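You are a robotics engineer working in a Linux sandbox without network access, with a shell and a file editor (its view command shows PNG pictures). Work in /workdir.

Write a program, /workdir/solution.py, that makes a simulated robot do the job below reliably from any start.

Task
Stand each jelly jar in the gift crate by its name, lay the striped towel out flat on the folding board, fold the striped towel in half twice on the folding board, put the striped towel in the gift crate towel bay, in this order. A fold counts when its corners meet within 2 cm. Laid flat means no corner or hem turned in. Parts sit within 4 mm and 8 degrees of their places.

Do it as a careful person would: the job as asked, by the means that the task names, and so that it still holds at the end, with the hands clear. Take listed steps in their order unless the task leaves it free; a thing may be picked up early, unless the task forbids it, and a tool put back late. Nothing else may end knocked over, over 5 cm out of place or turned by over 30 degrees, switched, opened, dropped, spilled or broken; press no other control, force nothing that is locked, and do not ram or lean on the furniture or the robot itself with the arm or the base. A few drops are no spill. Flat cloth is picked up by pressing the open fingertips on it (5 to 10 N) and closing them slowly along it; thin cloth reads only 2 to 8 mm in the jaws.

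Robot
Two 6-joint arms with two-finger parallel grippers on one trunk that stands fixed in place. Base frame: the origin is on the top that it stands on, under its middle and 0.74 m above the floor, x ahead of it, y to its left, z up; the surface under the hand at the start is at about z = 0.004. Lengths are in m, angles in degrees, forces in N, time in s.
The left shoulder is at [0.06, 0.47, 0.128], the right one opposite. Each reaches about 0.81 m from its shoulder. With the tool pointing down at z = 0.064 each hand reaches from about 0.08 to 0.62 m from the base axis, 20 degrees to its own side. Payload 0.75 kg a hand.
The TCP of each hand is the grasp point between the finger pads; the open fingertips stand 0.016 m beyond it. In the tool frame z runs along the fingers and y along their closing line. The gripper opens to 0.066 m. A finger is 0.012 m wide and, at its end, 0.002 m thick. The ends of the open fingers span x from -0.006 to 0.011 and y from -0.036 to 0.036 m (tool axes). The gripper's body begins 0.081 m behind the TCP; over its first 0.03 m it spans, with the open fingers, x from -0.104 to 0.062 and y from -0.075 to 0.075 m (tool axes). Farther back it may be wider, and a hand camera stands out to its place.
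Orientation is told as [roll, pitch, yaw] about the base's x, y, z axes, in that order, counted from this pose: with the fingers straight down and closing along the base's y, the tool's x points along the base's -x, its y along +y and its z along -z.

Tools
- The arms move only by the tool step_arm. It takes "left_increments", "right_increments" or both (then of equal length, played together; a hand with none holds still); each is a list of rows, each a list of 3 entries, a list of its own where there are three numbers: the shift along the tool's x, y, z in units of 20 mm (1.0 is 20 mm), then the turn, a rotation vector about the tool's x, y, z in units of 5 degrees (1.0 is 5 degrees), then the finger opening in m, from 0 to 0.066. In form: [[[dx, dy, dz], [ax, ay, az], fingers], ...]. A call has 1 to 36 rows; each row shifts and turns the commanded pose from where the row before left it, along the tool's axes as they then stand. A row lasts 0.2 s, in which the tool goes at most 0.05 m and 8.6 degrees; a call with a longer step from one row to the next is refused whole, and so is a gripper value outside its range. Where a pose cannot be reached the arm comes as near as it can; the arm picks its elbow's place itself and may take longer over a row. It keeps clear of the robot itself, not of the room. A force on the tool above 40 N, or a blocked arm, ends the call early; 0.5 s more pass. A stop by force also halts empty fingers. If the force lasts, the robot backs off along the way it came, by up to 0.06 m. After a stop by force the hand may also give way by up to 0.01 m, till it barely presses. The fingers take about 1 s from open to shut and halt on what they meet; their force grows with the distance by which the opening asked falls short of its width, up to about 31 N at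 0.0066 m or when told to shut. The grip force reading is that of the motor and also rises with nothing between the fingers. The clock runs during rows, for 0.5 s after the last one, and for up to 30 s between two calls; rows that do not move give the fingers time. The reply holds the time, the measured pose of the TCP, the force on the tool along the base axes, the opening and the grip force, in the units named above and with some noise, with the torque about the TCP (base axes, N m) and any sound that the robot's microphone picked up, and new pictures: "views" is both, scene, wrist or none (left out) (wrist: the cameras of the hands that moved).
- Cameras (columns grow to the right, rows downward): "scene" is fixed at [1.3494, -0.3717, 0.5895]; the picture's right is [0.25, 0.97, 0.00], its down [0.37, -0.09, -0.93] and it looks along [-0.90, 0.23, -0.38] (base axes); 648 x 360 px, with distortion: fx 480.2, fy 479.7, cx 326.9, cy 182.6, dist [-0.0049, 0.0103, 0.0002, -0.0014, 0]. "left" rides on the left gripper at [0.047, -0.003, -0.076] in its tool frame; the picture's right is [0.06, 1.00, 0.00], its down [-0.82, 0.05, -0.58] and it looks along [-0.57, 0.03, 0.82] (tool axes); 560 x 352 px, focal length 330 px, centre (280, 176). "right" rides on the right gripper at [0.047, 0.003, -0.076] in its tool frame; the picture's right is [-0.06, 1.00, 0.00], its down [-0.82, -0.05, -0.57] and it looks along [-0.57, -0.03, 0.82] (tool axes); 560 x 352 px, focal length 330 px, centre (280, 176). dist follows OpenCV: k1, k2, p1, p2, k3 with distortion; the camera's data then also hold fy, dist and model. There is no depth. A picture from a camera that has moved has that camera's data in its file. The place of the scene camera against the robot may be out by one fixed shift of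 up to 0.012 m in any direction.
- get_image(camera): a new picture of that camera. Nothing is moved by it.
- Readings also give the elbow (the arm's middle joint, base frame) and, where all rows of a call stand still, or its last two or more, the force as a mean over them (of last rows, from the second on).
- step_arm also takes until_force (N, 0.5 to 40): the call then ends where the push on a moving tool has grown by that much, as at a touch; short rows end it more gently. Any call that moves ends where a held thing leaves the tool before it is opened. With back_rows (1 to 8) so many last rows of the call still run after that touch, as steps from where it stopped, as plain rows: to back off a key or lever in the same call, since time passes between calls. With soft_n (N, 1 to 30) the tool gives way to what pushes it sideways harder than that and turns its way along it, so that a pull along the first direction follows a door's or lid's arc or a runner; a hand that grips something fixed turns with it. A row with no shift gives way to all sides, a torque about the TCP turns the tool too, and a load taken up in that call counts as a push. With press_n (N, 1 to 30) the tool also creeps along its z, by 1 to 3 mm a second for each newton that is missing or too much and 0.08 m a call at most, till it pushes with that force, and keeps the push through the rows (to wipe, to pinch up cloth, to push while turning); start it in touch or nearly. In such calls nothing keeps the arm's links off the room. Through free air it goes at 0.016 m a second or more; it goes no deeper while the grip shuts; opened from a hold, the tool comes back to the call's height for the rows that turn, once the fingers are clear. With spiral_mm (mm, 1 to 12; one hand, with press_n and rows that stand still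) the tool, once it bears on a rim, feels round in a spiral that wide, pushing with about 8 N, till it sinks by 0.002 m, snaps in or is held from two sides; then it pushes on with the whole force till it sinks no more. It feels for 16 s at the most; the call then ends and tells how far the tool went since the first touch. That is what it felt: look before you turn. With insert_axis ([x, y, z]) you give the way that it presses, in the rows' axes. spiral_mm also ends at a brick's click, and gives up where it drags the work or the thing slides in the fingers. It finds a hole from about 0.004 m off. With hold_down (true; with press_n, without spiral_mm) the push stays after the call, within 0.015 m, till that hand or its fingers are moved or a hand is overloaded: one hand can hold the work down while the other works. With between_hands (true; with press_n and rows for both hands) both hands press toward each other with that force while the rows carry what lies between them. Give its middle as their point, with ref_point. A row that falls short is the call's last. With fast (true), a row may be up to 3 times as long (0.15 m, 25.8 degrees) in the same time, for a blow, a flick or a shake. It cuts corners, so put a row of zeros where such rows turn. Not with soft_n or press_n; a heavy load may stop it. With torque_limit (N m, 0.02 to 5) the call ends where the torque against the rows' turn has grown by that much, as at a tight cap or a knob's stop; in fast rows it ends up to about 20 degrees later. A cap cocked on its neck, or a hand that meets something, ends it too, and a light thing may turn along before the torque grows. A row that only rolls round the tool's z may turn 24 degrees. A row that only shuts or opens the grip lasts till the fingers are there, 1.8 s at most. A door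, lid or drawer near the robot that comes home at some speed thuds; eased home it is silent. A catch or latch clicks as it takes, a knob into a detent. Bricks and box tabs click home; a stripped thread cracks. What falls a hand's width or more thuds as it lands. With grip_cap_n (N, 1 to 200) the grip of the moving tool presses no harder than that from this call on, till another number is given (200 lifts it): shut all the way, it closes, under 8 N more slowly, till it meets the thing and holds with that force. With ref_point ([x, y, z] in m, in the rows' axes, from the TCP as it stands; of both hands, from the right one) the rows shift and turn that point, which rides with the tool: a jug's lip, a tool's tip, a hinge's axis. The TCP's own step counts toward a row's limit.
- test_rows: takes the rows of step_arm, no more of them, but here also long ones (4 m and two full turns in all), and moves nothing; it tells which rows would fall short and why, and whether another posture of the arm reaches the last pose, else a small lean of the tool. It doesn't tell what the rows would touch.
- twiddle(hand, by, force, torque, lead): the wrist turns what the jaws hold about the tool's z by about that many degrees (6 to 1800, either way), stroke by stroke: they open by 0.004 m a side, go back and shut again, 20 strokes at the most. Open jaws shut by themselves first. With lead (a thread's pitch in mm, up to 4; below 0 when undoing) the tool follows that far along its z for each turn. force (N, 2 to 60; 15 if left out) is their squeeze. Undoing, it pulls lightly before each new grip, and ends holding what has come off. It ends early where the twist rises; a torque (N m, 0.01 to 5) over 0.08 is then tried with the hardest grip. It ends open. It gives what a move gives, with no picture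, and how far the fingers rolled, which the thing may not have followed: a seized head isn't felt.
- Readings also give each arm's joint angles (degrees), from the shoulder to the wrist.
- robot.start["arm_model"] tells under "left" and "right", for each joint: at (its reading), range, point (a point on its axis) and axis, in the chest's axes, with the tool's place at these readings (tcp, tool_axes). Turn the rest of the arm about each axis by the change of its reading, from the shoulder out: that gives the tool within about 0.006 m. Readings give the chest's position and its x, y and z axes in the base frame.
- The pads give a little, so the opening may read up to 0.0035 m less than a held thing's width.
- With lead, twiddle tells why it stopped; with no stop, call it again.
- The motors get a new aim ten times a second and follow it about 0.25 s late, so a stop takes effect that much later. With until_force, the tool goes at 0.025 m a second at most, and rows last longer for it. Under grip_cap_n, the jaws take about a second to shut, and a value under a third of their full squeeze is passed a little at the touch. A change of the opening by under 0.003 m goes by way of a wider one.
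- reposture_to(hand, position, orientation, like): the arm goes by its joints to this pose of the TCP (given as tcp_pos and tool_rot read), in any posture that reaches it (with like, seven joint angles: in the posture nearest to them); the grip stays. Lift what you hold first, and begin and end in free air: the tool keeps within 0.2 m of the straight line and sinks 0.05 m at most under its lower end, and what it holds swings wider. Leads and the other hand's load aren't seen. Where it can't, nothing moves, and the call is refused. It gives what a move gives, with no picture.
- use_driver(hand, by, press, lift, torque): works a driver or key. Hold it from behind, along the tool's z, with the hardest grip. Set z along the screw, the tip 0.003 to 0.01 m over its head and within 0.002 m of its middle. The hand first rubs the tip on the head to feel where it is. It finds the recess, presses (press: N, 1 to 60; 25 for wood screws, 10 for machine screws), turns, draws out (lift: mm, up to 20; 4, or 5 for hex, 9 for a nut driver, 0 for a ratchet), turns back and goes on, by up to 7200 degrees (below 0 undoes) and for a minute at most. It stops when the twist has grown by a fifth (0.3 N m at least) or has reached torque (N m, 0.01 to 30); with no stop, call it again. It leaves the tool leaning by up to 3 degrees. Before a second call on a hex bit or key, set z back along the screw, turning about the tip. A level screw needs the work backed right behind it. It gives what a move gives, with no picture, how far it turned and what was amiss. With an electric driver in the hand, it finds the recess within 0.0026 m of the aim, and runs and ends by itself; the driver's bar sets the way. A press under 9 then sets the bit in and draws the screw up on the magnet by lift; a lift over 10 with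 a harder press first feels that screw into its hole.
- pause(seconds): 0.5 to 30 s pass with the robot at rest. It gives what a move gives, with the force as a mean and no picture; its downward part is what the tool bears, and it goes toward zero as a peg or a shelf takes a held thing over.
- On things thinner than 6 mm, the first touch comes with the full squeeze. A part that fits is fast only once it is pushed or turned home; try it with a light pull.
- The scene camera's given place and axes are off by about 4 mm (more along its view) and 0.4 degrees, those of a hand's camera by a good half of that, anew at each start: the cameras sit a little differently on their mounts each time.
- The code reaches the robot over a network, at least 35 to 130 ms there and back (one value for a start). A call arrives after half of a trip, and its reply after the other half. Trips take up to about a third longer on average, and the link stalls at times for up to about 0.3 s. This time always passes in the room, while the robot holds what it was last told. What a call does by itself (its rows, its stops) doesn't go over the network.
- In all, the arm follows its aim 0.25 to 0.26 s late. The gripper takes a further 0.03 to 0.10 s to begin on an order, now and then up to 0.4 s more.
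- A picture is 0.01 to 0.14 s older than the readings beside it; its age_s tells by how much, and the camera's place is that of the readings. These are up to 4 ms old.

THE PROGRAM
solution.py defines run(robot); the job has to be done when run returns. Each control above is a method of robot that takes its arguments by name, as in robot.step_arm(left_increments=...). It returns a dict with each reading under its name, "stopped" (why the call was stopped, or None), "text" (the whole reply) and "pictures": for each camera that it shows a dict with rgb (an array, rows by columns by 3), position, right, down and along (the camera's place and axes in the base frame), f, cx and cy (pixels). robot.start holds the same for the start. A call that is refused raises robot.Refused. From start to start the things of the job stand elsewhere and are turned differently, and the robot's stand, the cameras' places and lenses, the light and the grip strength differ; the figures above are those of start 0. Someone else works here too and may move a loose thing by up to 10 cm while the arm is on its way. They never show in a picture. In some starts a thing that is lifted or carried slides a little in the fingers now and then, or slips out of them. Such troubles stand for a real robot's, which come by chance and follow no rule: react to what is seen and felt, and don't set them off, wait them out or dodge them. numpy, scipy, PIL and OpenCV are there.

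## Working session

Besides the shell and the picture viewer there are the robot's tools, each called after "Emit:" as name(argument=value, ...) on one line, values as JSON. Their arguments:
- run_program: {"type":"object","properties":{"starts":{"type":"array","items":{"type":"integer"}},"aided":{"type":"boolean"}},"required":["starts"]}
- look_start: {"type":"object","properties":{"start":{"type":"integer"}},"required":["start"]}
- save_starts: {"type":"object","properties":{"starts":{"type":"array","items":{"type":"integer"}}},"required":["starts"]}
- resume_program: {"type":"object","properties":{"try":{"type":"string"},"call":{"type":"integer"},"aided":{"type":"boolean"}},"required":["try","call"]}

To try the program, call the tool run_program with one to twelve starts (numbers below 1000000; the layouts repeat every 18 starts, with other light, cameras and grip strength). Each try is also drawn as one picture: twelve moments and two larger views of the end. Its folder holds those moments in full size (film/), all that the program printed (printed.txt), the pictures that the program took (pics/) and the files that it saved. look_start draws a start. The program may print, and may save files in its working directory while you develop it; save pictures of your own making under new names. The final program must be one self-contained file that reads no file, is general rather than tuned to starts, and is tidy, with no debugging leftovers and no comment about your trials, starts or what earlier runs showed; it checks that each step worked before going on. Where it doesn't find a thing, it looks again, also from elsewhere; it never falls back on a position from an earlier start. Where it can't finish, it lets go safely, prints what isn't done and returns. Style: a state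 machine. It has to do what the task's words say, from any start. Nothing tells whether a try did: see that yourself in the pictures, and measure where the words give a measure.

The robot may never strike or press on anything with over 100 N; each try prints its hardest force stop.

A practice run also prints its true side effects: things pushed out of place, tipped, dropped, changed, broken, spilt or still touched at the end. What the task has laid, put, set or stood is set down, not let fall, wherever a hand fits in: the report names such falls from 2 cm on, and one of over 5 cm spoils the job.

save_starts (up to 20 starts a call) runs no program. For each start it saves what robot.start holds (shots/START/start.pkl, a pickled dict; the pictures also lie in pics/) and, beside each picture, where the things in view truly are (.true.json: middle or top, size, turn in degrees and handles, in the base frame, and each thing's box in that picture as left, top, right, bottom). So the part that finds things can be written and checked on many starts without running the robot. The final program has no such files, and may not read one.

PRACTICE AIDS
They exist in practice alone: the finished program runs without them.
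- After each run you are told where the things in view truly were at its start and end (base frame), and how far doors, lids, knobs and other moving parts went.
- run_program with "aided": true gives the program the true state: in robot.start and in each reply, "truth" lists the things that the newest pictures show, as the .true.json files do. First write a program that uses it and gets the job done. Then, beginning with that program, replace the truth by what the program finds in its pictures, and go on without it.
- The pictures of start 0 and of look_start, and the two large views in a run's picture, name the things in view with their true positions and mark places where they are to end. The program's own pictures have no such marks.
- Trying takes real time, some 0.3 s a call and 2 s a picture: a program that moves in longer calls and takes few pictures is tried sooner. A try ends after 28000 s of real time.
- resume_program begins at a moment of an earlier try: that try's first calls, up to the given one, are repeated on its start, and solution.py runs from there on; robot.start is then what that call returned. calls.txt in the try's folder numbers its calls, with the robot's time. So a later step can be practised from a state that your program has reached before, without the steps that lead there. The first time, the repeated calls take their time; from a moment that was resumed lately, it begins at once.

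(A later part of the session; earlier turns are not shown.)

View /workdir/tmp/m.png

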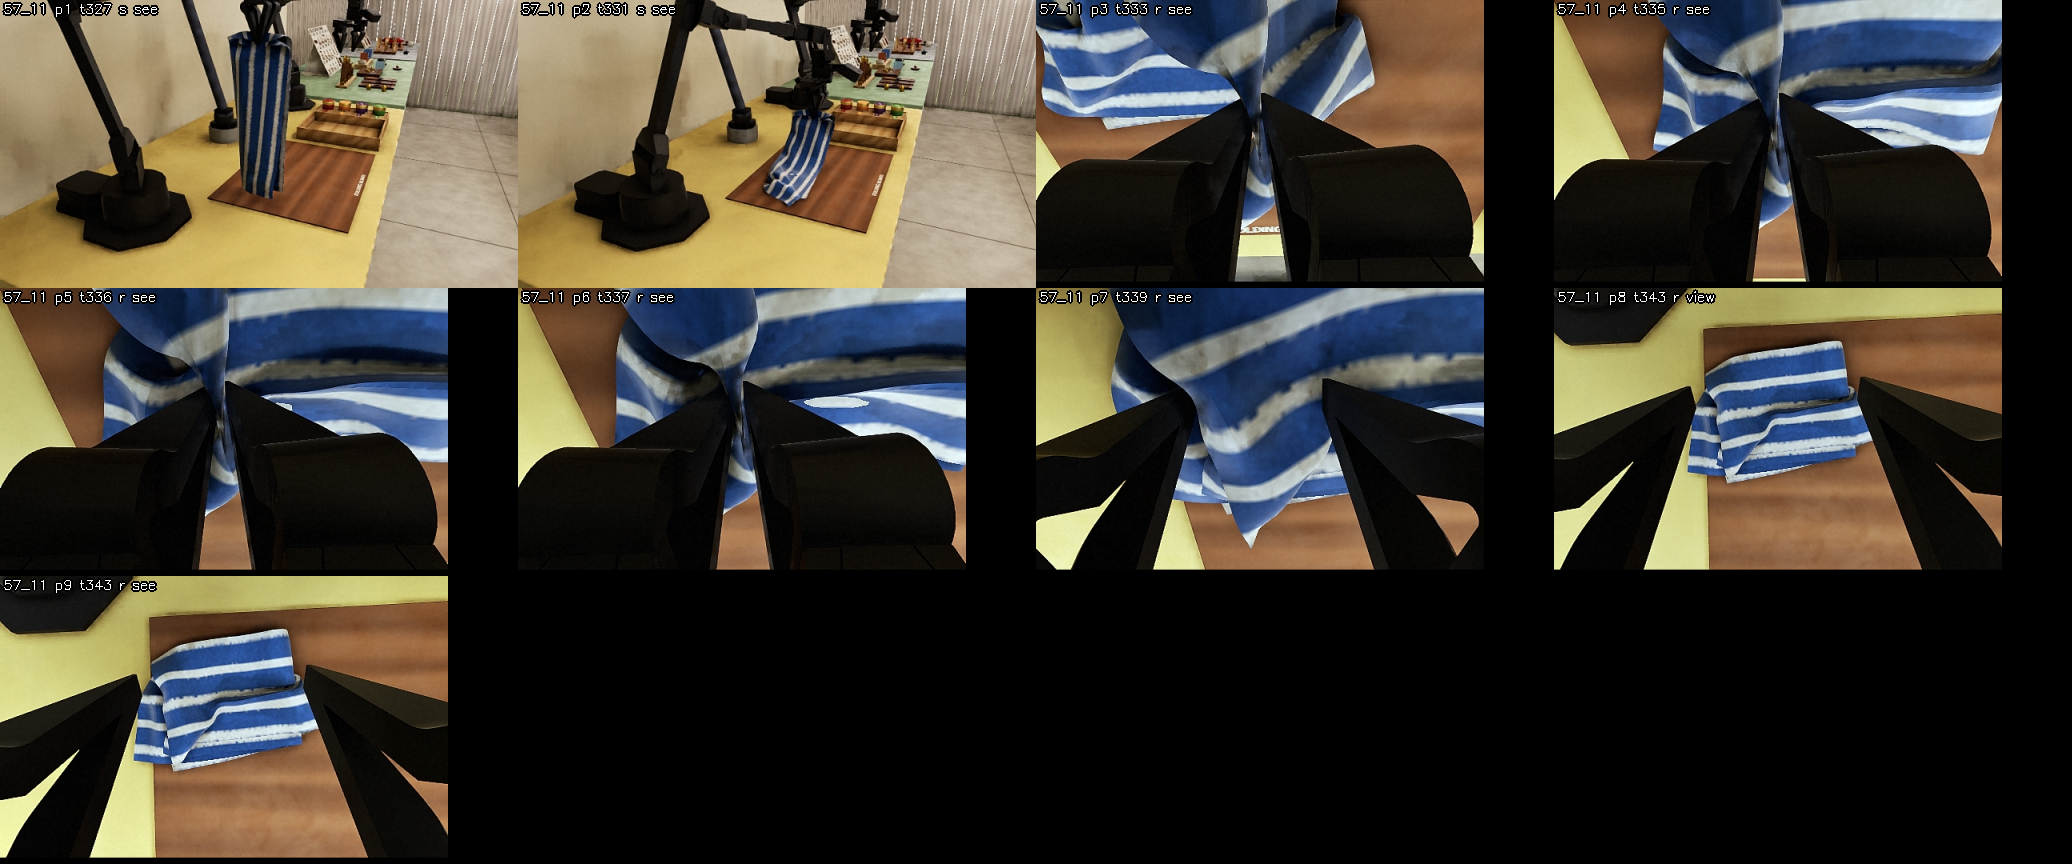

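```bash
cd /workdir/dev; wc -l parts/*.py; cat parts/70_fold.py
```

```text
   23 parts/00_head.py
  161 parts/10_geometry.py
  260 parts/20_arm.py
   94 parts/30_board.py
  121 parts/33_crate.py
  246 parts/36_jars.py
  129 parts/40_outline.py
  187 parts/50_cloth.py
  225 parts/60_spread.py
  258 parts/70_fold.py
  145 parts/80_job.py
 1849 total
# ---------------------------------------------------------------- folding the towel and putting it away

class Hem(namedtuple("Hem", "corner way side inset yaw lean aside", defaults=(0.0,))):
    """A place on a hem, `inset` along `side` from a corner, and how a hand stands there.

    `way` leads from the hem into the cloth. The hand leans that way by `lean`, and along the hem by `aside`.
    """

    def place(self, inward, z):
        return at_height(self.corner + self.inset * self.side + inward * self.way, z)

    def axes(self, share=1.0):
        x, y = share * self.lean * self.way
        return spin([y, -x, 0]) @ tool_axes(self.yaw, self.aside)

    def goal(self, inward, z, opening=OPEN):
        """The goal that puts the outer fingertip so far inward of the hem."""
        axes = self.axes()
        to_middle = opening / 2 * axes[:, 1] * np.sign(axes[:2, 1] @ self.way)
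        return Goal(self.place(inward, z) + to_middle, axes, opening)

    def seen_in(self, view):
        """The hem with its corner where a close view shows it. None if the view does not show it."""
        outline = Outline([view], self.corner, 0.13)
        outward, sideways = outline.edge(self.corner, self.way, self.side), outline.edge(self.corner, self.side, self.way)
        dbg('HEM', view.arm.name, self.corner, outward, sideways)  # DBG
        if outward is None:
            return None
        return self._replace(corner=self.corner + outward * self.way + (sideways or 0.0) * self.side)


class Folder:
    """Folds the towel hem to hem, and carries it to the bay by its hems."""

    RUN_UP, FORCE = 0.012, 7
    NEAR_HEM = 0.218
    WATERFALL = (([(0.22, 0.14), (0.19, 0.28), (0.145, 0.28), (0.145, 0.25)], 0.2),
                 ([(0.2, 0.215), (0.28, 0.15), (0.365, 0.075)], 0.12))
    MARGIN = 0.013
    BACK = ((0.06, 0.07, -12, 0.06), (0.035, 0.045, 0, 0.03), (0.002, 0.028, 0, None), (0.014, 0.011, 0, None))
    STROKE = (4, 0.064)
    STYLES = "PPP"  # DBG
    OVERHANGS = {'A': (0.04, 0.04), 'B': (0.04, 0.04), 'P': (0.03, 0.028)}  # DBG

    def __init__(self, cloth):
        self.cloth, self.rig, self.board = cloth, cloth.rig, cloth.board

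    @staticmethod
    def in_reach(arm, hem, *spots):
        """The hem with the least lean along it that lets the hand reach these (inward, z, opening) spots."""
        for aside in sorted(np.arange(-36, 37, 2.0), key=abs):
            if all(arm.reaches(hem._replace(aside=aside).goal(*spot)) for spot in spots):
                return hem._replace(aside=aside)
        raise Trouble(f"the {arm.name} hand does not reach the hem at {hem.corner.round(2)}")

    def make_room(self, box, end):
        """Slide the folded towel along if a fingertip has no room on the board beyond this end. Tells whether it did."""
        right = self.rig.right
        lacking = (end * self.board.local(box.corners)[:, 1]).max() + self.RUN_UP + 0.005 - BOARD_HALF[1]
        if lacking > 0:
            spot = box.frame.place([0, -end * box.size[1] / 4])
            self.cloth.drag({right: spot}, {right: spot - end * (lacking + 0.012) * box.along})
        return lacking > 0

    def take(self, hems, step):
        """Pinch hems with all their layers. Returns them as they were seen from close by, or None.

        The outer fingertip is pressed on the board and pushes the hem up into an arch, on which the fingers close.
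        """
        rig, style = self.rig, self.STYLES[step]
        lean, outer, opening, end = {'A': ((2, 3, 5)[step], -0.009, 0.062, 0.036), 'B': (0, 0.006, 0.047, 0.036),
                                     'P': ((22, 25, 20)[step], -0.012, OPEN, 0.028)}[style]
        dbg('STYLE', step, style); rig.robot.log.append(dict(style=style, step=step))  # DBG
        hems = {arm: self.in_reach(arm, hem._replace(lean=lean), (outer, 0.03, opening), (end, BOARD_TOP, SHUT)) for arm, hem in hems.items()}
        rig.move({arm: [hem.goal(outer, 0.045, opening)] for arm, hem in hems.items()}, rest=1)
        hems = {arm: hem.seen_in(rig.look(arm)) for arm, hem in hems.items()}
        if not all(hems.values()):
            return None
        rig.close_in({arm: [hem.goal(outer, BOARD_TOP + z, opening) for z in (0.025, 0.013, 0.005)]
                      for arm, hem in hems.items()}, 0.15)
        floor = lambda arm: arm.pose.at[2] - arm.width / 2 * abs(arm.pose.axes[2, 1])
        if style == 'P':
            rig.move({arm: [Goal()] for arm in hems}, least_rows=4, press_n=5)
            note(self, 'TOUCH', hems)  # DBG
            for inward, opening, rest in ((0.02, OPEN, 0), (end, SHUT, 2)):
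                rig.move({arm: [hem.goal(inward, floor(arm), opening)] for arm, hem in hems.items()},
                         speed=0.025, least_rows=7, rest=rest, press_n=5)
        else:
            self.cloth.press(list(hems), self.FORCE)
            note(self, 'TOUCH', hems)  # DBG
            shift = end - outer - opening / 2
            if rig.move({arm: [Goal(arm.goal.at + at_height(shift * hem.way, 0), None, SHUT)] for arm, hem in hems.items()},
                        least_rows=8, rest=2, press_n=self.FORCE):
                rig.move({arm: [Goal(opening=SHUT)] for arm in hems}, rest=3)
        note(self, 'SHUT', hems)  # DBG
        rig.move({arm: [Goal(arm.pose.at + 0.02 * UP, hem.axes(), SHUT)] for arm, hem in hems.items()}, speed=0.06)
        if all(map(self.cloth.holds, hems)):
            return hems
        self.let_go(hems)
        return None

    def let_go(self, hems, outward=0.02):
        """Open the hands away from the cloth, and lift them."""
        self.rig.move({arm: [Goal(arm.goal.at - at_height(outward * hem.way, 0), None, 0.05)] for arm, hem in hems.items()},
                      least_rows=6, rest=1)
        self.cloth.lift_off(hems)

    def fold(self, hems, ends, step, pull):
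        """Turn each hand's hem over onto the one at its other end. Tells whether the hands held all the way.

        The towel is first drawn taut by `pull`. What stands beyond the pinch, the `overhang`, unrolls when let go.
        """
        rig, cloth = self.rig, self.cloth
        hems, overhang = self.take(hems, step), self.OVERHANGS[self.STYLES[step]][step]
        if not hems:
            return False
        rig.move({arm: [Goal(arm.goal.at - at_height(pull * hem.way, 0))] for arm, hem in hems.items()}, speed=0.06, rest=1)
        note(self, 'PULLED', hems, True)  # DBG
        starts = {arm: at_height(arm.pose.at, 0.016) for arm in hems}
        ends = {arm: end._replace(corner=end.corner + (pull + 0.01) * end.way, aside=hems[arm].aside) for arm, end in ends.items()}

        def arc(arm, angle):
            way = ends[arm].place(overhang, 0.022) - starts[arm]
            cosine, sine = toward(angle)
            lean = np.interp(angle, [0, 120], [-hems[arm].lean, ends[arm].lean])
            return Goal(starts[arm] + (1 - cosine) / 2 * way + 0.4 * sine * length(way) * UP, ends[arm]._replace(lean=lean).axes())

        for angles in ((50, 90, 120, 150), (180,)):
            rig.move({arm: [arc(arm, angle) for angle in angles] for arm in hems}, speed=0.09, rest=1)
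            if not all(map(cloth.holds, hems)):
                cloth.put_down(list(hems))
                return False
            ends = {arm: end.seen_in(rig.look(arm)) or end for arm, end in ends.items()}
            note(self, 'ARC%d' % angles[-1], ends)  # DBG
        rig.close_in({arm: [arc(arm, 180)] for arm in hems})
        rig.settle(list(hems), 0.002, 2)
        note(self, 'DOWN', ends, True)  # DBG
        # The trailing finger sweeps the overhang out, as one turns a page.
        rig.move({arm: [Goal(end.place(overhang - 0.004, 0.022), None, 0.018)] for arm, end in ends.items()}, rest=2)
        for gone, z, share, speed in ((0.024, 0.042, 1, 0.04), (0.049, 0.042, 0.5, 0.06), (0.049, 0.085, 0, 0.1)):
            rig.move({arm: [Goal(end.place(overhang - gone, z), end.axes(share))] for arm, end in ends.items()}, speed)
        return True

    def lower_corner(self, arm, expected, within):
        """The corner of the lower layer as the hand above it sees it, or None."""
        points = Outline([self.rig.look(arm)], expected, 0.1).points
        corner = points[(points @ [-1, arm.side]).argmax()] if len(points) > 200 else None
        dbg('LOWER', arm.name, mm(expected), corner)  # DBG
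        return corner if corner is not None and length(corner - expected) < within else None

    def bring_back(self, corners):
        """Take the held hem to the lower one, whose corners are about here. Returns the way across it, or None."""
        rig, seen = self.rig, set()
        for short, z, pitch, within in self.BACK:
            along = unit(corners[rig.left] - corners[rig.right])
            across = toward(heading(along) - 90)
            spots = {arm: at_height(at - arm.side * self.MARGIN * along + short * across, z) for arm, at in corners.items()}
            yaws = {arm: heading(-arm.side * along) for arm in rig.arms}
            rig.close_in({arm: [not pitch and arm.level(at, yaws[arm], 35) or arm.upright(at, yaws[arm], pitch)]
                          for arm, at in spots.items()}, 0.1)
            rig.settle(rig.arms, 0.003 if within else 0.002, 1)
            note(self, 'BACK', {}, not within)  # DBG
            for arm in rig.arms if within else ():
                found = self.lower_corner(arm, corners[arm], within if arm in seen else 0.06)
                if found is not None:
                    if rig.other(arm) not in seen:
                        corners[rig.other(arm)] = corners[rig.other(arm)] + found - corners[arm]
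                    corners[arm] = found
                    seen.add(arm)
        return across if seen else None

    def stroke_out(self, across):
        """Open the pleats: the inner fingers pin both layers down while the outer ones stroke the hem out."""
        rig, (force, opening) = self.rig, self.STROKE
        options = dict(press_n=force) if force else {}
        if force:
            rig.move({arm: [Goal()] for arm in rig.arms}, least_rows=4, **options)
        rig.move({arm: [Goal(arm.goal.at + at_height(opening / 2 * across, 0), None, opening)] for arm in rig.arms},
                 least_rows=9, rest=2, **options)
        rig.look(rig.left); rig.look(rig.right); note(self, 'STROKED', {})  # DBG
        self.cloth.lift_off(rig.arms)

    def fold_lengthwise(self, box):
        """Hang the towel from its near hem, lay out the lower half, and bring the hem back onto the other one.

        Each hand holds a pleat at its corner. Tells whether they held all the way.
        """
        rig, cloth = self.rig, self.cloth
        left, right = rig.arms
        grip = lambda tip: corner_grip(tip, box.across, self.MARGIN)
        if not cloth.take({left: (box.tips[3], grip), right: (box.tips[0], grip)}):
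            return False
        note(self, 'PINCHED', {}, True)  # DBG
        span = length(left.goal.at[:2] - right.goal.at[:2])
        ys = {arm: self.board.centre[1] + 0.012 + arm.side * span / 2 for arm in rig.arms}
        for path, speed in self.WATERFALL:
            if not cloth.carry({arm: [(x, y, z, -90 * arm.side) for x, z in path] for arm, y in ys.items()}, speed):
                cloth.put_down(rig.arms)
                return False
            rig.settle(rig.arms, 0.004, 1)
            note(self, 'FALL', {}, True)  # DBG
        cloth.carry({arm: [(0.32, y, 0.1, -90 * arm.side)] for arm, y in ys.items()}, 0.12)
        across = self.bring_back({arm: np.array([self.NEAR_HEM, y + arm.side * self.MARGIN]) for arm, y in ys.items()})
        rig.look(left); rig.look(right)  # DBG
        if across is None or not all(map(cloth.holds, rig.arms)):
            cloth.put_down(rig.arms)
            return False
        self.stroke_out(across)
        return True

    def fold_across(self, box):
        """The right end of the strip onto the left one, with the right hand."""
        near_right, _, _, near_left = box.corners
        hem = Hem(near_right, box.along, box.across, 0.05, heading(box.across), 0)
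        pull = np.clip(near_left[1] - min(self.board.centre[1] + 0.175, 0.07), 0.015 * (self.STYLES[1] == 'P'), 0.05)
        lean = np.interp(near_left[1] - pull, [0.07, 0.11], [15, 0])        # as far as the arm reaches
        end = hem._replace(corner=near_left, way=-box.along, lean=lean)
        return self.fold({self.rig.right: hem}, {self.rig.right: end}, 1, pull)

    def lift(self, box):
        """Lift the folded towel by its hems with the left hand. Returns the hold, or None."""
        left = self.rig.left
        hems = self.take({left: Hem(box.corners[3], -box.along, box.across, 0.052, heading(box.across), 0)}, 2)
        if not hems:
            return None
        hem = hems[left]
        self.rig.go(left, *(left.upright(hem.place(inward, z), hem.yaw) for inward, z in ((0.04, 0.07), (0.07, 0.15), (0.06, 0.22))),
                    speed=0.1)
        note(self, 'LIFTED', hems, True)  # DBG
        return hem

    def stow(self, held, crate):
        """Lay the hanging towel in the bay, the same side up. Tells whether the hand held all the way."""
        rig, left = self.rig, self.rig.left
        way, side = toward(crate.yaw + 180), toward(crate.yaw - 90)
        hem = Hem(crate.place(BAY + TOWEL[::-1] / 4), way, side, held.inset, crate.yaw - 90, 0)
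        overhang = 0.014 if self.STYLES[2] == 'P' else 0.03
        for path, speed in (([(0.125, 0.22), (0.125, 0.17)], 0.15),
                            ([(0.11, 0.14), (0.08, 0.108), (0.03, 0.05), (0.008, 0.028), (0.0, 0.019)], 0.08)):
            if not self.cloth.holds(left):
                return False
            rig.go(left, *(Goal(hem.place(overhang + behind, z), hem.axes()) for behind, z in path), speed=speed)
            rig.settle([left], 0.003, 1)
        note(self, 'IN', {left: hem}, True)  # DBG
        laid = self.cloth.holds(left)
        rig.go(left, hem.goal(-0.016, 0.019, 0.05), least_rows=6, rest=1)
        self.cloth.lift_off([left])
        return laid

    def take_out(self, outline, crate):
        """Lift the towel out of the crate and put it on the board. Tells whether the hand held."""
        cloth, left = self.cloth, self.rig.left
        spot = outline.points[length(outline.points - crate.place(BAY)).argmin()]
        held = cloth.pinch({left: Grip(spot, toward(-90))})
        x, y = self.board.place([-0.03, 0.1])
        held = held and cloth.carry({left: [(*spot, 0.3, -90), (x, y - 0.06, 0.27, -90), (x, y, 0.1, -90)]}, 0.15)
        cloth.put_down([left])
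        return held
```

```bash
cd /workdir/dev; cat parts/50_cloth.py parts/80_job.py
```

```text
# ---------------------------------------------------------------- handling cloth

TOWEL = np.array([0.254, 0.354])        # across and along the stripes
CLOTH_TOP = BOARD_TOP + 0.002

# A pinch: its place, the way its ridge runs into the cloth, the shift of the hand while it closes, the
# opening that it starts from, and places that the hand has to reach afterwards without leaning farther.
Grip = namedtuple("Grip", "at inward shift opening route", defaults=(np.zeros(2), 0.052, ()))


def tip_grip(tip):
    """A pinch across a tip of any shape."""
    return Grip(tip.at + (0.038 if tip.flaw < 35 else 0.028) * tip.inward, tip.inward)


def corner_grip(tip, along, margin=0.013):
    """A pinch that gathers the start of the corner's edge `along`, and leaves the rest of it where it lies."""
    across = unit(tip.inward - (tip.inward @ along) * along)
    return Grip(tip.at + 0.034 * along + margin * across, across, 0.024 * along)


class Cloth:
    """Looking at the towel, pinching it, carrying it and letting it go."""

    PINCH_FORCE, DRAG_FORCE = 7, 4
    MOST_LEAN = 22
    GATHERED = 0.06         # of an edge, by a corner grip

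    def __init__(self, rig, board):
        self.rig, self.board = rig, board
        self.facing = {}        # hand -> its yaw less the heading from its pinch into the cloth
        self.shifts = {}        # hand -> its shift while it closed, in tool axes

    def view(self, target, arm, distance, yaws, least_lean=-35):
        pose = arm.vantage(at_height(target, CLOTH_TOP), distance, arm.by_least_turn(yaws), least_lean)
        self.rig.travel(arm, pose, OPEN)
        return self.rig.look(arm)

    def overview(self, target, arm=None, distance=0.47, yaws=(90, -90), least_lean=-35):
        """The towel's outline from high above a point, with the longer side of the view along y."""
        return Outline([self.view(target, arm or self.rig.right, distance, yaws, least_lean)], target)

    def find(self, likely):
        """The towel's whole outline, looked for where it is likely to lie and then all over its side of the table."""
        right = self.rig.right
        self.rig.make_way(right)
        for target in (likely, *self.board.place([[0, 0], [0.05, -0.3], [-0.05, 0.15], [0.05, -0.45], [-0.12, -0.2]])):
            views = []
            for _ in range(3):
                beside = self.board.local(target)[1] < -0.17
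                views.append(self.view(target, right, *((0.36, (0, 45, -45, 90)) if beside else (0.47, (90, -90)))))
                outline = Outline(views, target)
                if outline.area < 0.004:
                    break
                points, true_edge = outline.border()
                if true_edge.all():
                    return outline
                middle = (points.min(axis=0) + points.max(axis=0)) / 2
                target = middle + 0.05 * unit(points[~true_edge][np.sum(~true_edge) // 2] - middle)
            else:
                return outline
        raise Trouble("the towel is nowhere to be seen")

    def pinch_pose(self, arm, grip):
        """The pose for a pinch whose ridge runs into the cloth, or as nearly so as the arm reaches."""
        at = at_height(grip.at, BOARD_TOP)
        for askew in (0, 10, -10, 20, -20, 30, -30):
            yaw = min(heading(grip.inward) + askew + np.array([0, 180]), key=lambda yaw: abs(arm.roll(at, yaw)))
            most = self.MOST_LEAN if abs(askew) > 10 or len(grip.route) else 14
            poses = [arm.level(point, yaw, most) for point in (at, at + at_height(grip.shift, 0), *grip.route)]
            if all(poses):
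                return Pose(at, min(poses, key=lambda pose: -pose.axes[2, 2]).axes)
        return None

    def close_look(self, arm, tip, grip):
        """The same tip as the hand's camera sees it from close above. None if it is no longer there."""
        pose = self.pinch_pose(arm, grip)
        if pose is None:
            return None
        yaw, _ = yaw_and_lean(pose.axes)
        at = at_height((tip.at + grip.at) / 2 - 0.035 * toward(yaw), CLOTH_TOP) - 0.11 * pose.axes[:, 2]
        self.rig.travel(arm, arm.level(at, yaw, 40) or arm.upright(at, yaw), OPEN)
        outline = Outline([self.rig.look(arm)], tip.at, 0.1)
        same = [other for other in outline.tips() if length(other.at - tip.at) < 0.025 and other.inward @ tip.inward > 0.5]
        if same:
            return min(same, key=lambda other: length(other.at - tip.at))
        still_there = outline.area and length(outline.border()[0] - tip.at).min() < 0.015
        return tip if still_there else None

    def press(self, arms, force):
        """Press the open fingertips down, and tilt each hand little by little until both of them bear."""
        self.rig.move({arm: [Goal()] for arm in arms}, least_rows=5, press_n=force)
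        ways = {}
        for _ in range(7):
            bearing = [arm for arm in arms if arm in ways or arm.force[2] > 6]
            for arm in bearing:
                way = np.sign(arm.twist) if abs(arm.twist) > 0.12 else 0
                ways[arm] = way if ways.get(arm, way) == way else 0
            if len(bearing) == len(arms) and not any(ways.values()):
                return
            self.rig.move({arm: [Goal(None, arm.goal.axes @ turn(0, 0.7 * ways.get(arm, 0)))] for arm in arms},
                          rest=2, press_n=force)

    def come_down(self, poses, opening, heights=(0.028, 0.016, 0.007)):
        """Bring free hands from above to the last of these heights over their poses."""
        self.rig.move({arm: [Goal(*arm.upright(at_height(at, 0.07), yaw_and_lean(axes)[0]), opening)]
                       for arm, (at, axes) in poses.items()})
        self.rig.close_in({arm: [Goal(at + height * UP, axes) for height in heights] for arm, (at, axes) in poses.items()}, 0.15)

    def lift_off(self, arms):
        self.rig.move({arm: [arm.upright(arm.goal.at + 0.06 * UP, yaw_and_lean(arm.goal.axes)[0])] for arm in arms},
                      speed=0.12)

    def drag(self, spots, targets):
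        """Slide the cloth over the board with the shut fingertips pressed lightly on it."""
        poses = {}
        for arm, spot in spots.items():
            ends = [arm.level(at_height(end, BOARD_TOP), arm.bearing(spot), 50) for end in (spot, targets[arm])]
            if not all(ends):
                return False
            poses[arm] = Pose(ends[0].at, min(ends, key=lambda pose: -pose.axes[2, 2]).axes)
        self.come_down(poses, 0.008)
        self.rig.move({arm: [Goal()] for arm in spots}, least_rows=4, press_n=self.DRAG_FORCE)
        self.rig.move({arm: [Goal(at_height(targets[arm], arm.goal.at[2]))] for arm in spots}, speed=0.05,
                      press_n=self.DRAG_FORCE)
        dbg('DRAGGED', *(arm.pose.at - at_height(targets[arm], 0) for arm in spots))  # DBG
        self.lift_off(spots)
        return True

    def pinch(self, grips, force=PINCH_FORCE):
        """Press the open fingertips on the cloth and close them along it. Tells whether all hands hold."""
        rig, arms = self.rig, list(grips)
        poses = {arm: self.pinch_pose(arm, grip) for arm, grip in grips.items()}
        if not all(poses.values()):
            return False
        self.come_down(poses, grips[arms[0]].opening)
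        self.press(arms, force)
        dbg('PRESSED', *map(st, arms), *((arm.pose.at - poses[arm].at)[:2] for arm in arms))  # DBG
        closing = {arm: [Goal(arm.goal.at + at_height(grips[arm].shift, 0), None, SHUT)] for arm in arms}
        if rig.move(closing, least_rows=8, rest=2, press_n=force):
            rig.move({arm: [Goal(opening=SHUT)] for arm in arms}, rest=3)
        for arm in arms:
            self.facing[arm] = yaw_and_lean(poses[arm].axes)[0] - heading(grips[arm].inward)
            self.shifts[arm] = at_height(grips[arm].shift, 0) @ poses[arm].axes
        rig.move({arm: [Goal(arm.pose.at + 0.025 * UP, poses[arm].axes)] for arm in arms}, speed=0.08)
        return all(map(self.holds, arms))

    @staticmethod
    def holds(arm):
        return arm.opening == SHUT and arm.width > 0.0006

    def held(self, arm, at, inward):
        """The pose in which a hand's pinch is at this place with its cloth leading off toward `inward`."""
        roll = np.clip(arm.roll(at, inward + self.facing[arm]), -160, 160)
        return (at[2] < 0.03 and arm.level(at, arm.bearing(at) + roll, 35)) or arm.upright(at, arm.bearing(at) + roll)

    def carry(self, ways, speed=0.2):
        """Take each hand's pinch along its (x, y, z, inward) points. Tells whether all hands still hold."""
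        self.rig.move({arm: [self.held(arm, point[:3], point[3]) for point in way] for arm, way in ways.items()}, speed)
        return all(map(self.holds, ways))

    def release(self, arms):
        """Open and lift off, undoing the pinches so that the outer fingers draw the gathered cloth out."""
        shifts = {arm: at_height(arm.goal.axes @ self.shifts.pop(arm, np.zeros(3)), 0) for arm in arms}
        self.rig.move({arm: [Goal(arm.goal.at - shifts[arm], None, 0.05)] for arm in arms}, least_rows=5, rest=2)
        self.lift_off(arms)

    def put_down(self, arms):
        """Lower whatever the hands still hold onto the board and let go."""
        arms = [arm for arm in arms if arm.opening == SHUT]
        for arm in arms:
            if self.holds(arm):
                at = at_height(arm.goal.at, 0.02)
                at[0] = np.clip(at[0], *(self.board.centre[0] + np.array([-0.1, 0.08])))
                self.rig.go(arm, arm.upright(at, yaw_and_lean(arm.goal.axes)[0]), speed=0.15)
        if arms:
            self.release(arms)

    def take(self, wanted):
        """Look closely at each hand's (tip, way to grip it) and pinch it. Returns the tips, or None."""
        tips = {arm: self.close_look(arm, tip, grip(tip)) for arm, (tip, grip) in wanted.items()}
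        if not all(tips.values()):
            return None
        if self.pinch({arm: wanted[arm][1](tip) for arm, tip in tips.items()}):
            return tips
        self.put_down(list(tips))
        return None
# ---------------------------------------------------------------- the job

class Job:
    """The state machine. Each state does one thing, checks what came of it and names the next state."""

    # How often each state may be entered, and what is still not done in it.
    STEPS = ("stand the jars in the crate", "lay the towel flat", "fold the towel twice", "put the towel in the bay")
    STATES = {"survey": (3, 0), "jars": (24, 0), "spread": (80, 1), "fold_lengthwise": (12, 2),
              "check_strip": (30, 2), "fold_across": (18, 2), "check_pack": (24, 2), "stow": (14, 3), "take_out": (8, 1), "check": (4, 3)}

    def __init__(self, robot):
        self.rig = Rig(robot)
        self.board = self.jar_work = self.cloth = self.spreader = self.folder = None
        self.likely = None      # where to look for the towel first
        self.box = None         # the rectangle round the towel, flat or folded

    def survey(self):
        """Find the board, and calibrate both arms on it."""
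        rig = self.rig
        for arm in rig.arms:
            rig.park(arm)
        views = [rig.look()]
        board = find_board(views[0]) or find_board(rig.look(rig.right))
        if board is None:
            raise Trouble("the folding board is not seen")
        plans = {rig.left: [(-105, 0, 0.35, 0.1), (-75, 15, 0.35, 0), (-60, 0, 0.42, 0.1)],
                 rig.right: [(-15, -25, 0.35, 0), (90, 15, 0.35, -0.05), (150, -35, 0.35, -0.05)]}
        for arm, plan in plans.items():
            rig.make_way(arm)
            for yaw, lean, distance, aside in plan:
                rig.travel(arm, arm.viewpoint(at_height(board.place([0, aside]), BOARD_TOP), yaw, lean, distance))
                views.append(rig.look(arm))
            arm.fingers = finger_mask(views[-len(plan):])
        self.board, agreeing = calibrate(rig, views, board)
        dbg('board', self.board, agreeing)  # DBG
        if np.median(agreeing) < 40:
            raise Trouble("the board's edges are not seen clearly")
        self.jar_work, self.cloth = Jars(rig, self.board), Cloth(rig, self.board)
        self.spreader, self.folder = Spreader(self.cloth), Folder(self.cloth)
        self.likely = self.board.place([0.05, -0.29])
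        return "jars"

    def jars(self):
        """Stand one more jar in the crate."""
        work = self.jar_work
        if work.crate is None:
            work.survey_crate()
        if work.to_do:
            work.search()
            work.move_one()
        return "jars" if work.to_do else "spread"

    def spread(self):
        """Handle the towel once, unless it is seen to lie flat on the board."""
        outline = self.cloth.find(self.likely)
        self.likely = self.board.centre
        self.box = self.spreader.handle(outline)
        return "fold_lengthwise" if self.box else "spread"

    def measure(self, outline, size):
        """Keep the folded towel's rectangle. Tells whether it has this size, with no layer standing out."""
        self.box = Rectangle(outline) if outline.area > 0.012 else None
        dbg('RESULT', size, pairs(self.rig), self.box and ('| size', self.box.size, 'gaps', self.box.gaps.round(3), 'dent %.3f' % self.box.dents.max(), self.box.frame))  # DBG
        return bool(self.box) and (abs(self.box.size - size) < self.TOLERANCE).all()

    TOLERANCE = 0.022

    def fold_lengthwise(self):
        self.likely = self.box.frame.centre
        return "check_strip" if self.folder.fold_lengthwise(self.box) else "spread"

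    def check_strip(self):
        self.rig.make_way(self.rig.right)
        outline = self.cloth.overview(self.board.place([-0.06, 0.005]), distance=0.42)
        return "fold_across" if self.measure(outline, TOWEL / [2, 1]) else "spread"

    def fold_across(self):
        if self.folder.make_room(self.box, -1) or not self.folder.fold_across(self.box):
            return "check_strip"
        self.likely = self.rig.right.goal.at[:2] + [0.01, -0.11]
        return "check_pack"

    def check_pack(self):
        self.rig.make_way(self.rig.right)
        outline = self.cloth.overview(self.likely, distance=0.28)
        return "stow" if self.measure(outline, TOWEL / 2) else "spread"

    def stow(self):
        self.likely = self.box.frame.centre
        if self.folder.make_room(self.box, 1):
            return "check_pack"
        self.rig.make_way(self.rig.left)
        held = self.folder.lift(self.box)
        if not held:
            return "check_pack"
        return "check" if self.folder.stow(held, self.jar_work.crate) else "take_out"

    def in_bay(self):
        return self.cloth.overview(self.jar_work.crate.place(BAY), self.rig.left, 0.3, (0,))

    def take_out(self):
        """Bring a towel that does not lie well in the bay back to the board."""
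        outline, crate = self.in_bay(), self.jar_work.crate
        if (abs(crate.local(outline.points)) < CRATE_HALF).all(axis=1).sum() < 300:
            return "spread"
        self.folder.take_out(outline, crate)
        return "take_out"

    def check(self):
        """See that the towel lies folded in its bay and that all jars still stand."""
        if not self.measure(self.in_bay(), TOWEL / 2):
            return "take_out"
        self.jar_work.survey_crate()
        return "jars" if self.jar_work.to_do else "done"

    def free_hands(self):
        """Set down whatever is held, and take the hands out of the way."""
        for arm in self.rig.arms:
            if self.jar_work and self.jar_work.holds(arm):
                self.jar_work.set_down(arm)
        if self.cloth:
            self.cloth.put_down(self.rig.arms)
        for arm in sorted(self.rig.arms, key=lambda arm: -arm.side * arm.goal.at[1]):
            self.rig.go(arm, Goal(at_height(arm.goal.at, max(arm.goal.at[2], 0.12))))
            self.rig.park(arm)


def run(robot):
    job, state, entered = Job(robot), "survey", Counter()
    while state != "done":
        most, step = job.STATES[state]
        entered[state] += 1
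        if entered[state] > most:
            print("Giving up. Not done:", "; ".join(job.STEPS[step:]))
            break
        try:
            dbg('STATE', state, robot.t)  # DBG
            if job.stop(state): break  # DBG
            state = getattr(job, state)()
        except (Trouble, robot.Refused) as trouble:
            print(f"Trouble in {state}: {trouble}")
            dbg(_tb.format_exc())  # DBG
            job.free_hands()
            state = state if state in ("survey", "jars", "take_out") else "take_out" if step == 3 else "spread"
    job.free_hands()
```

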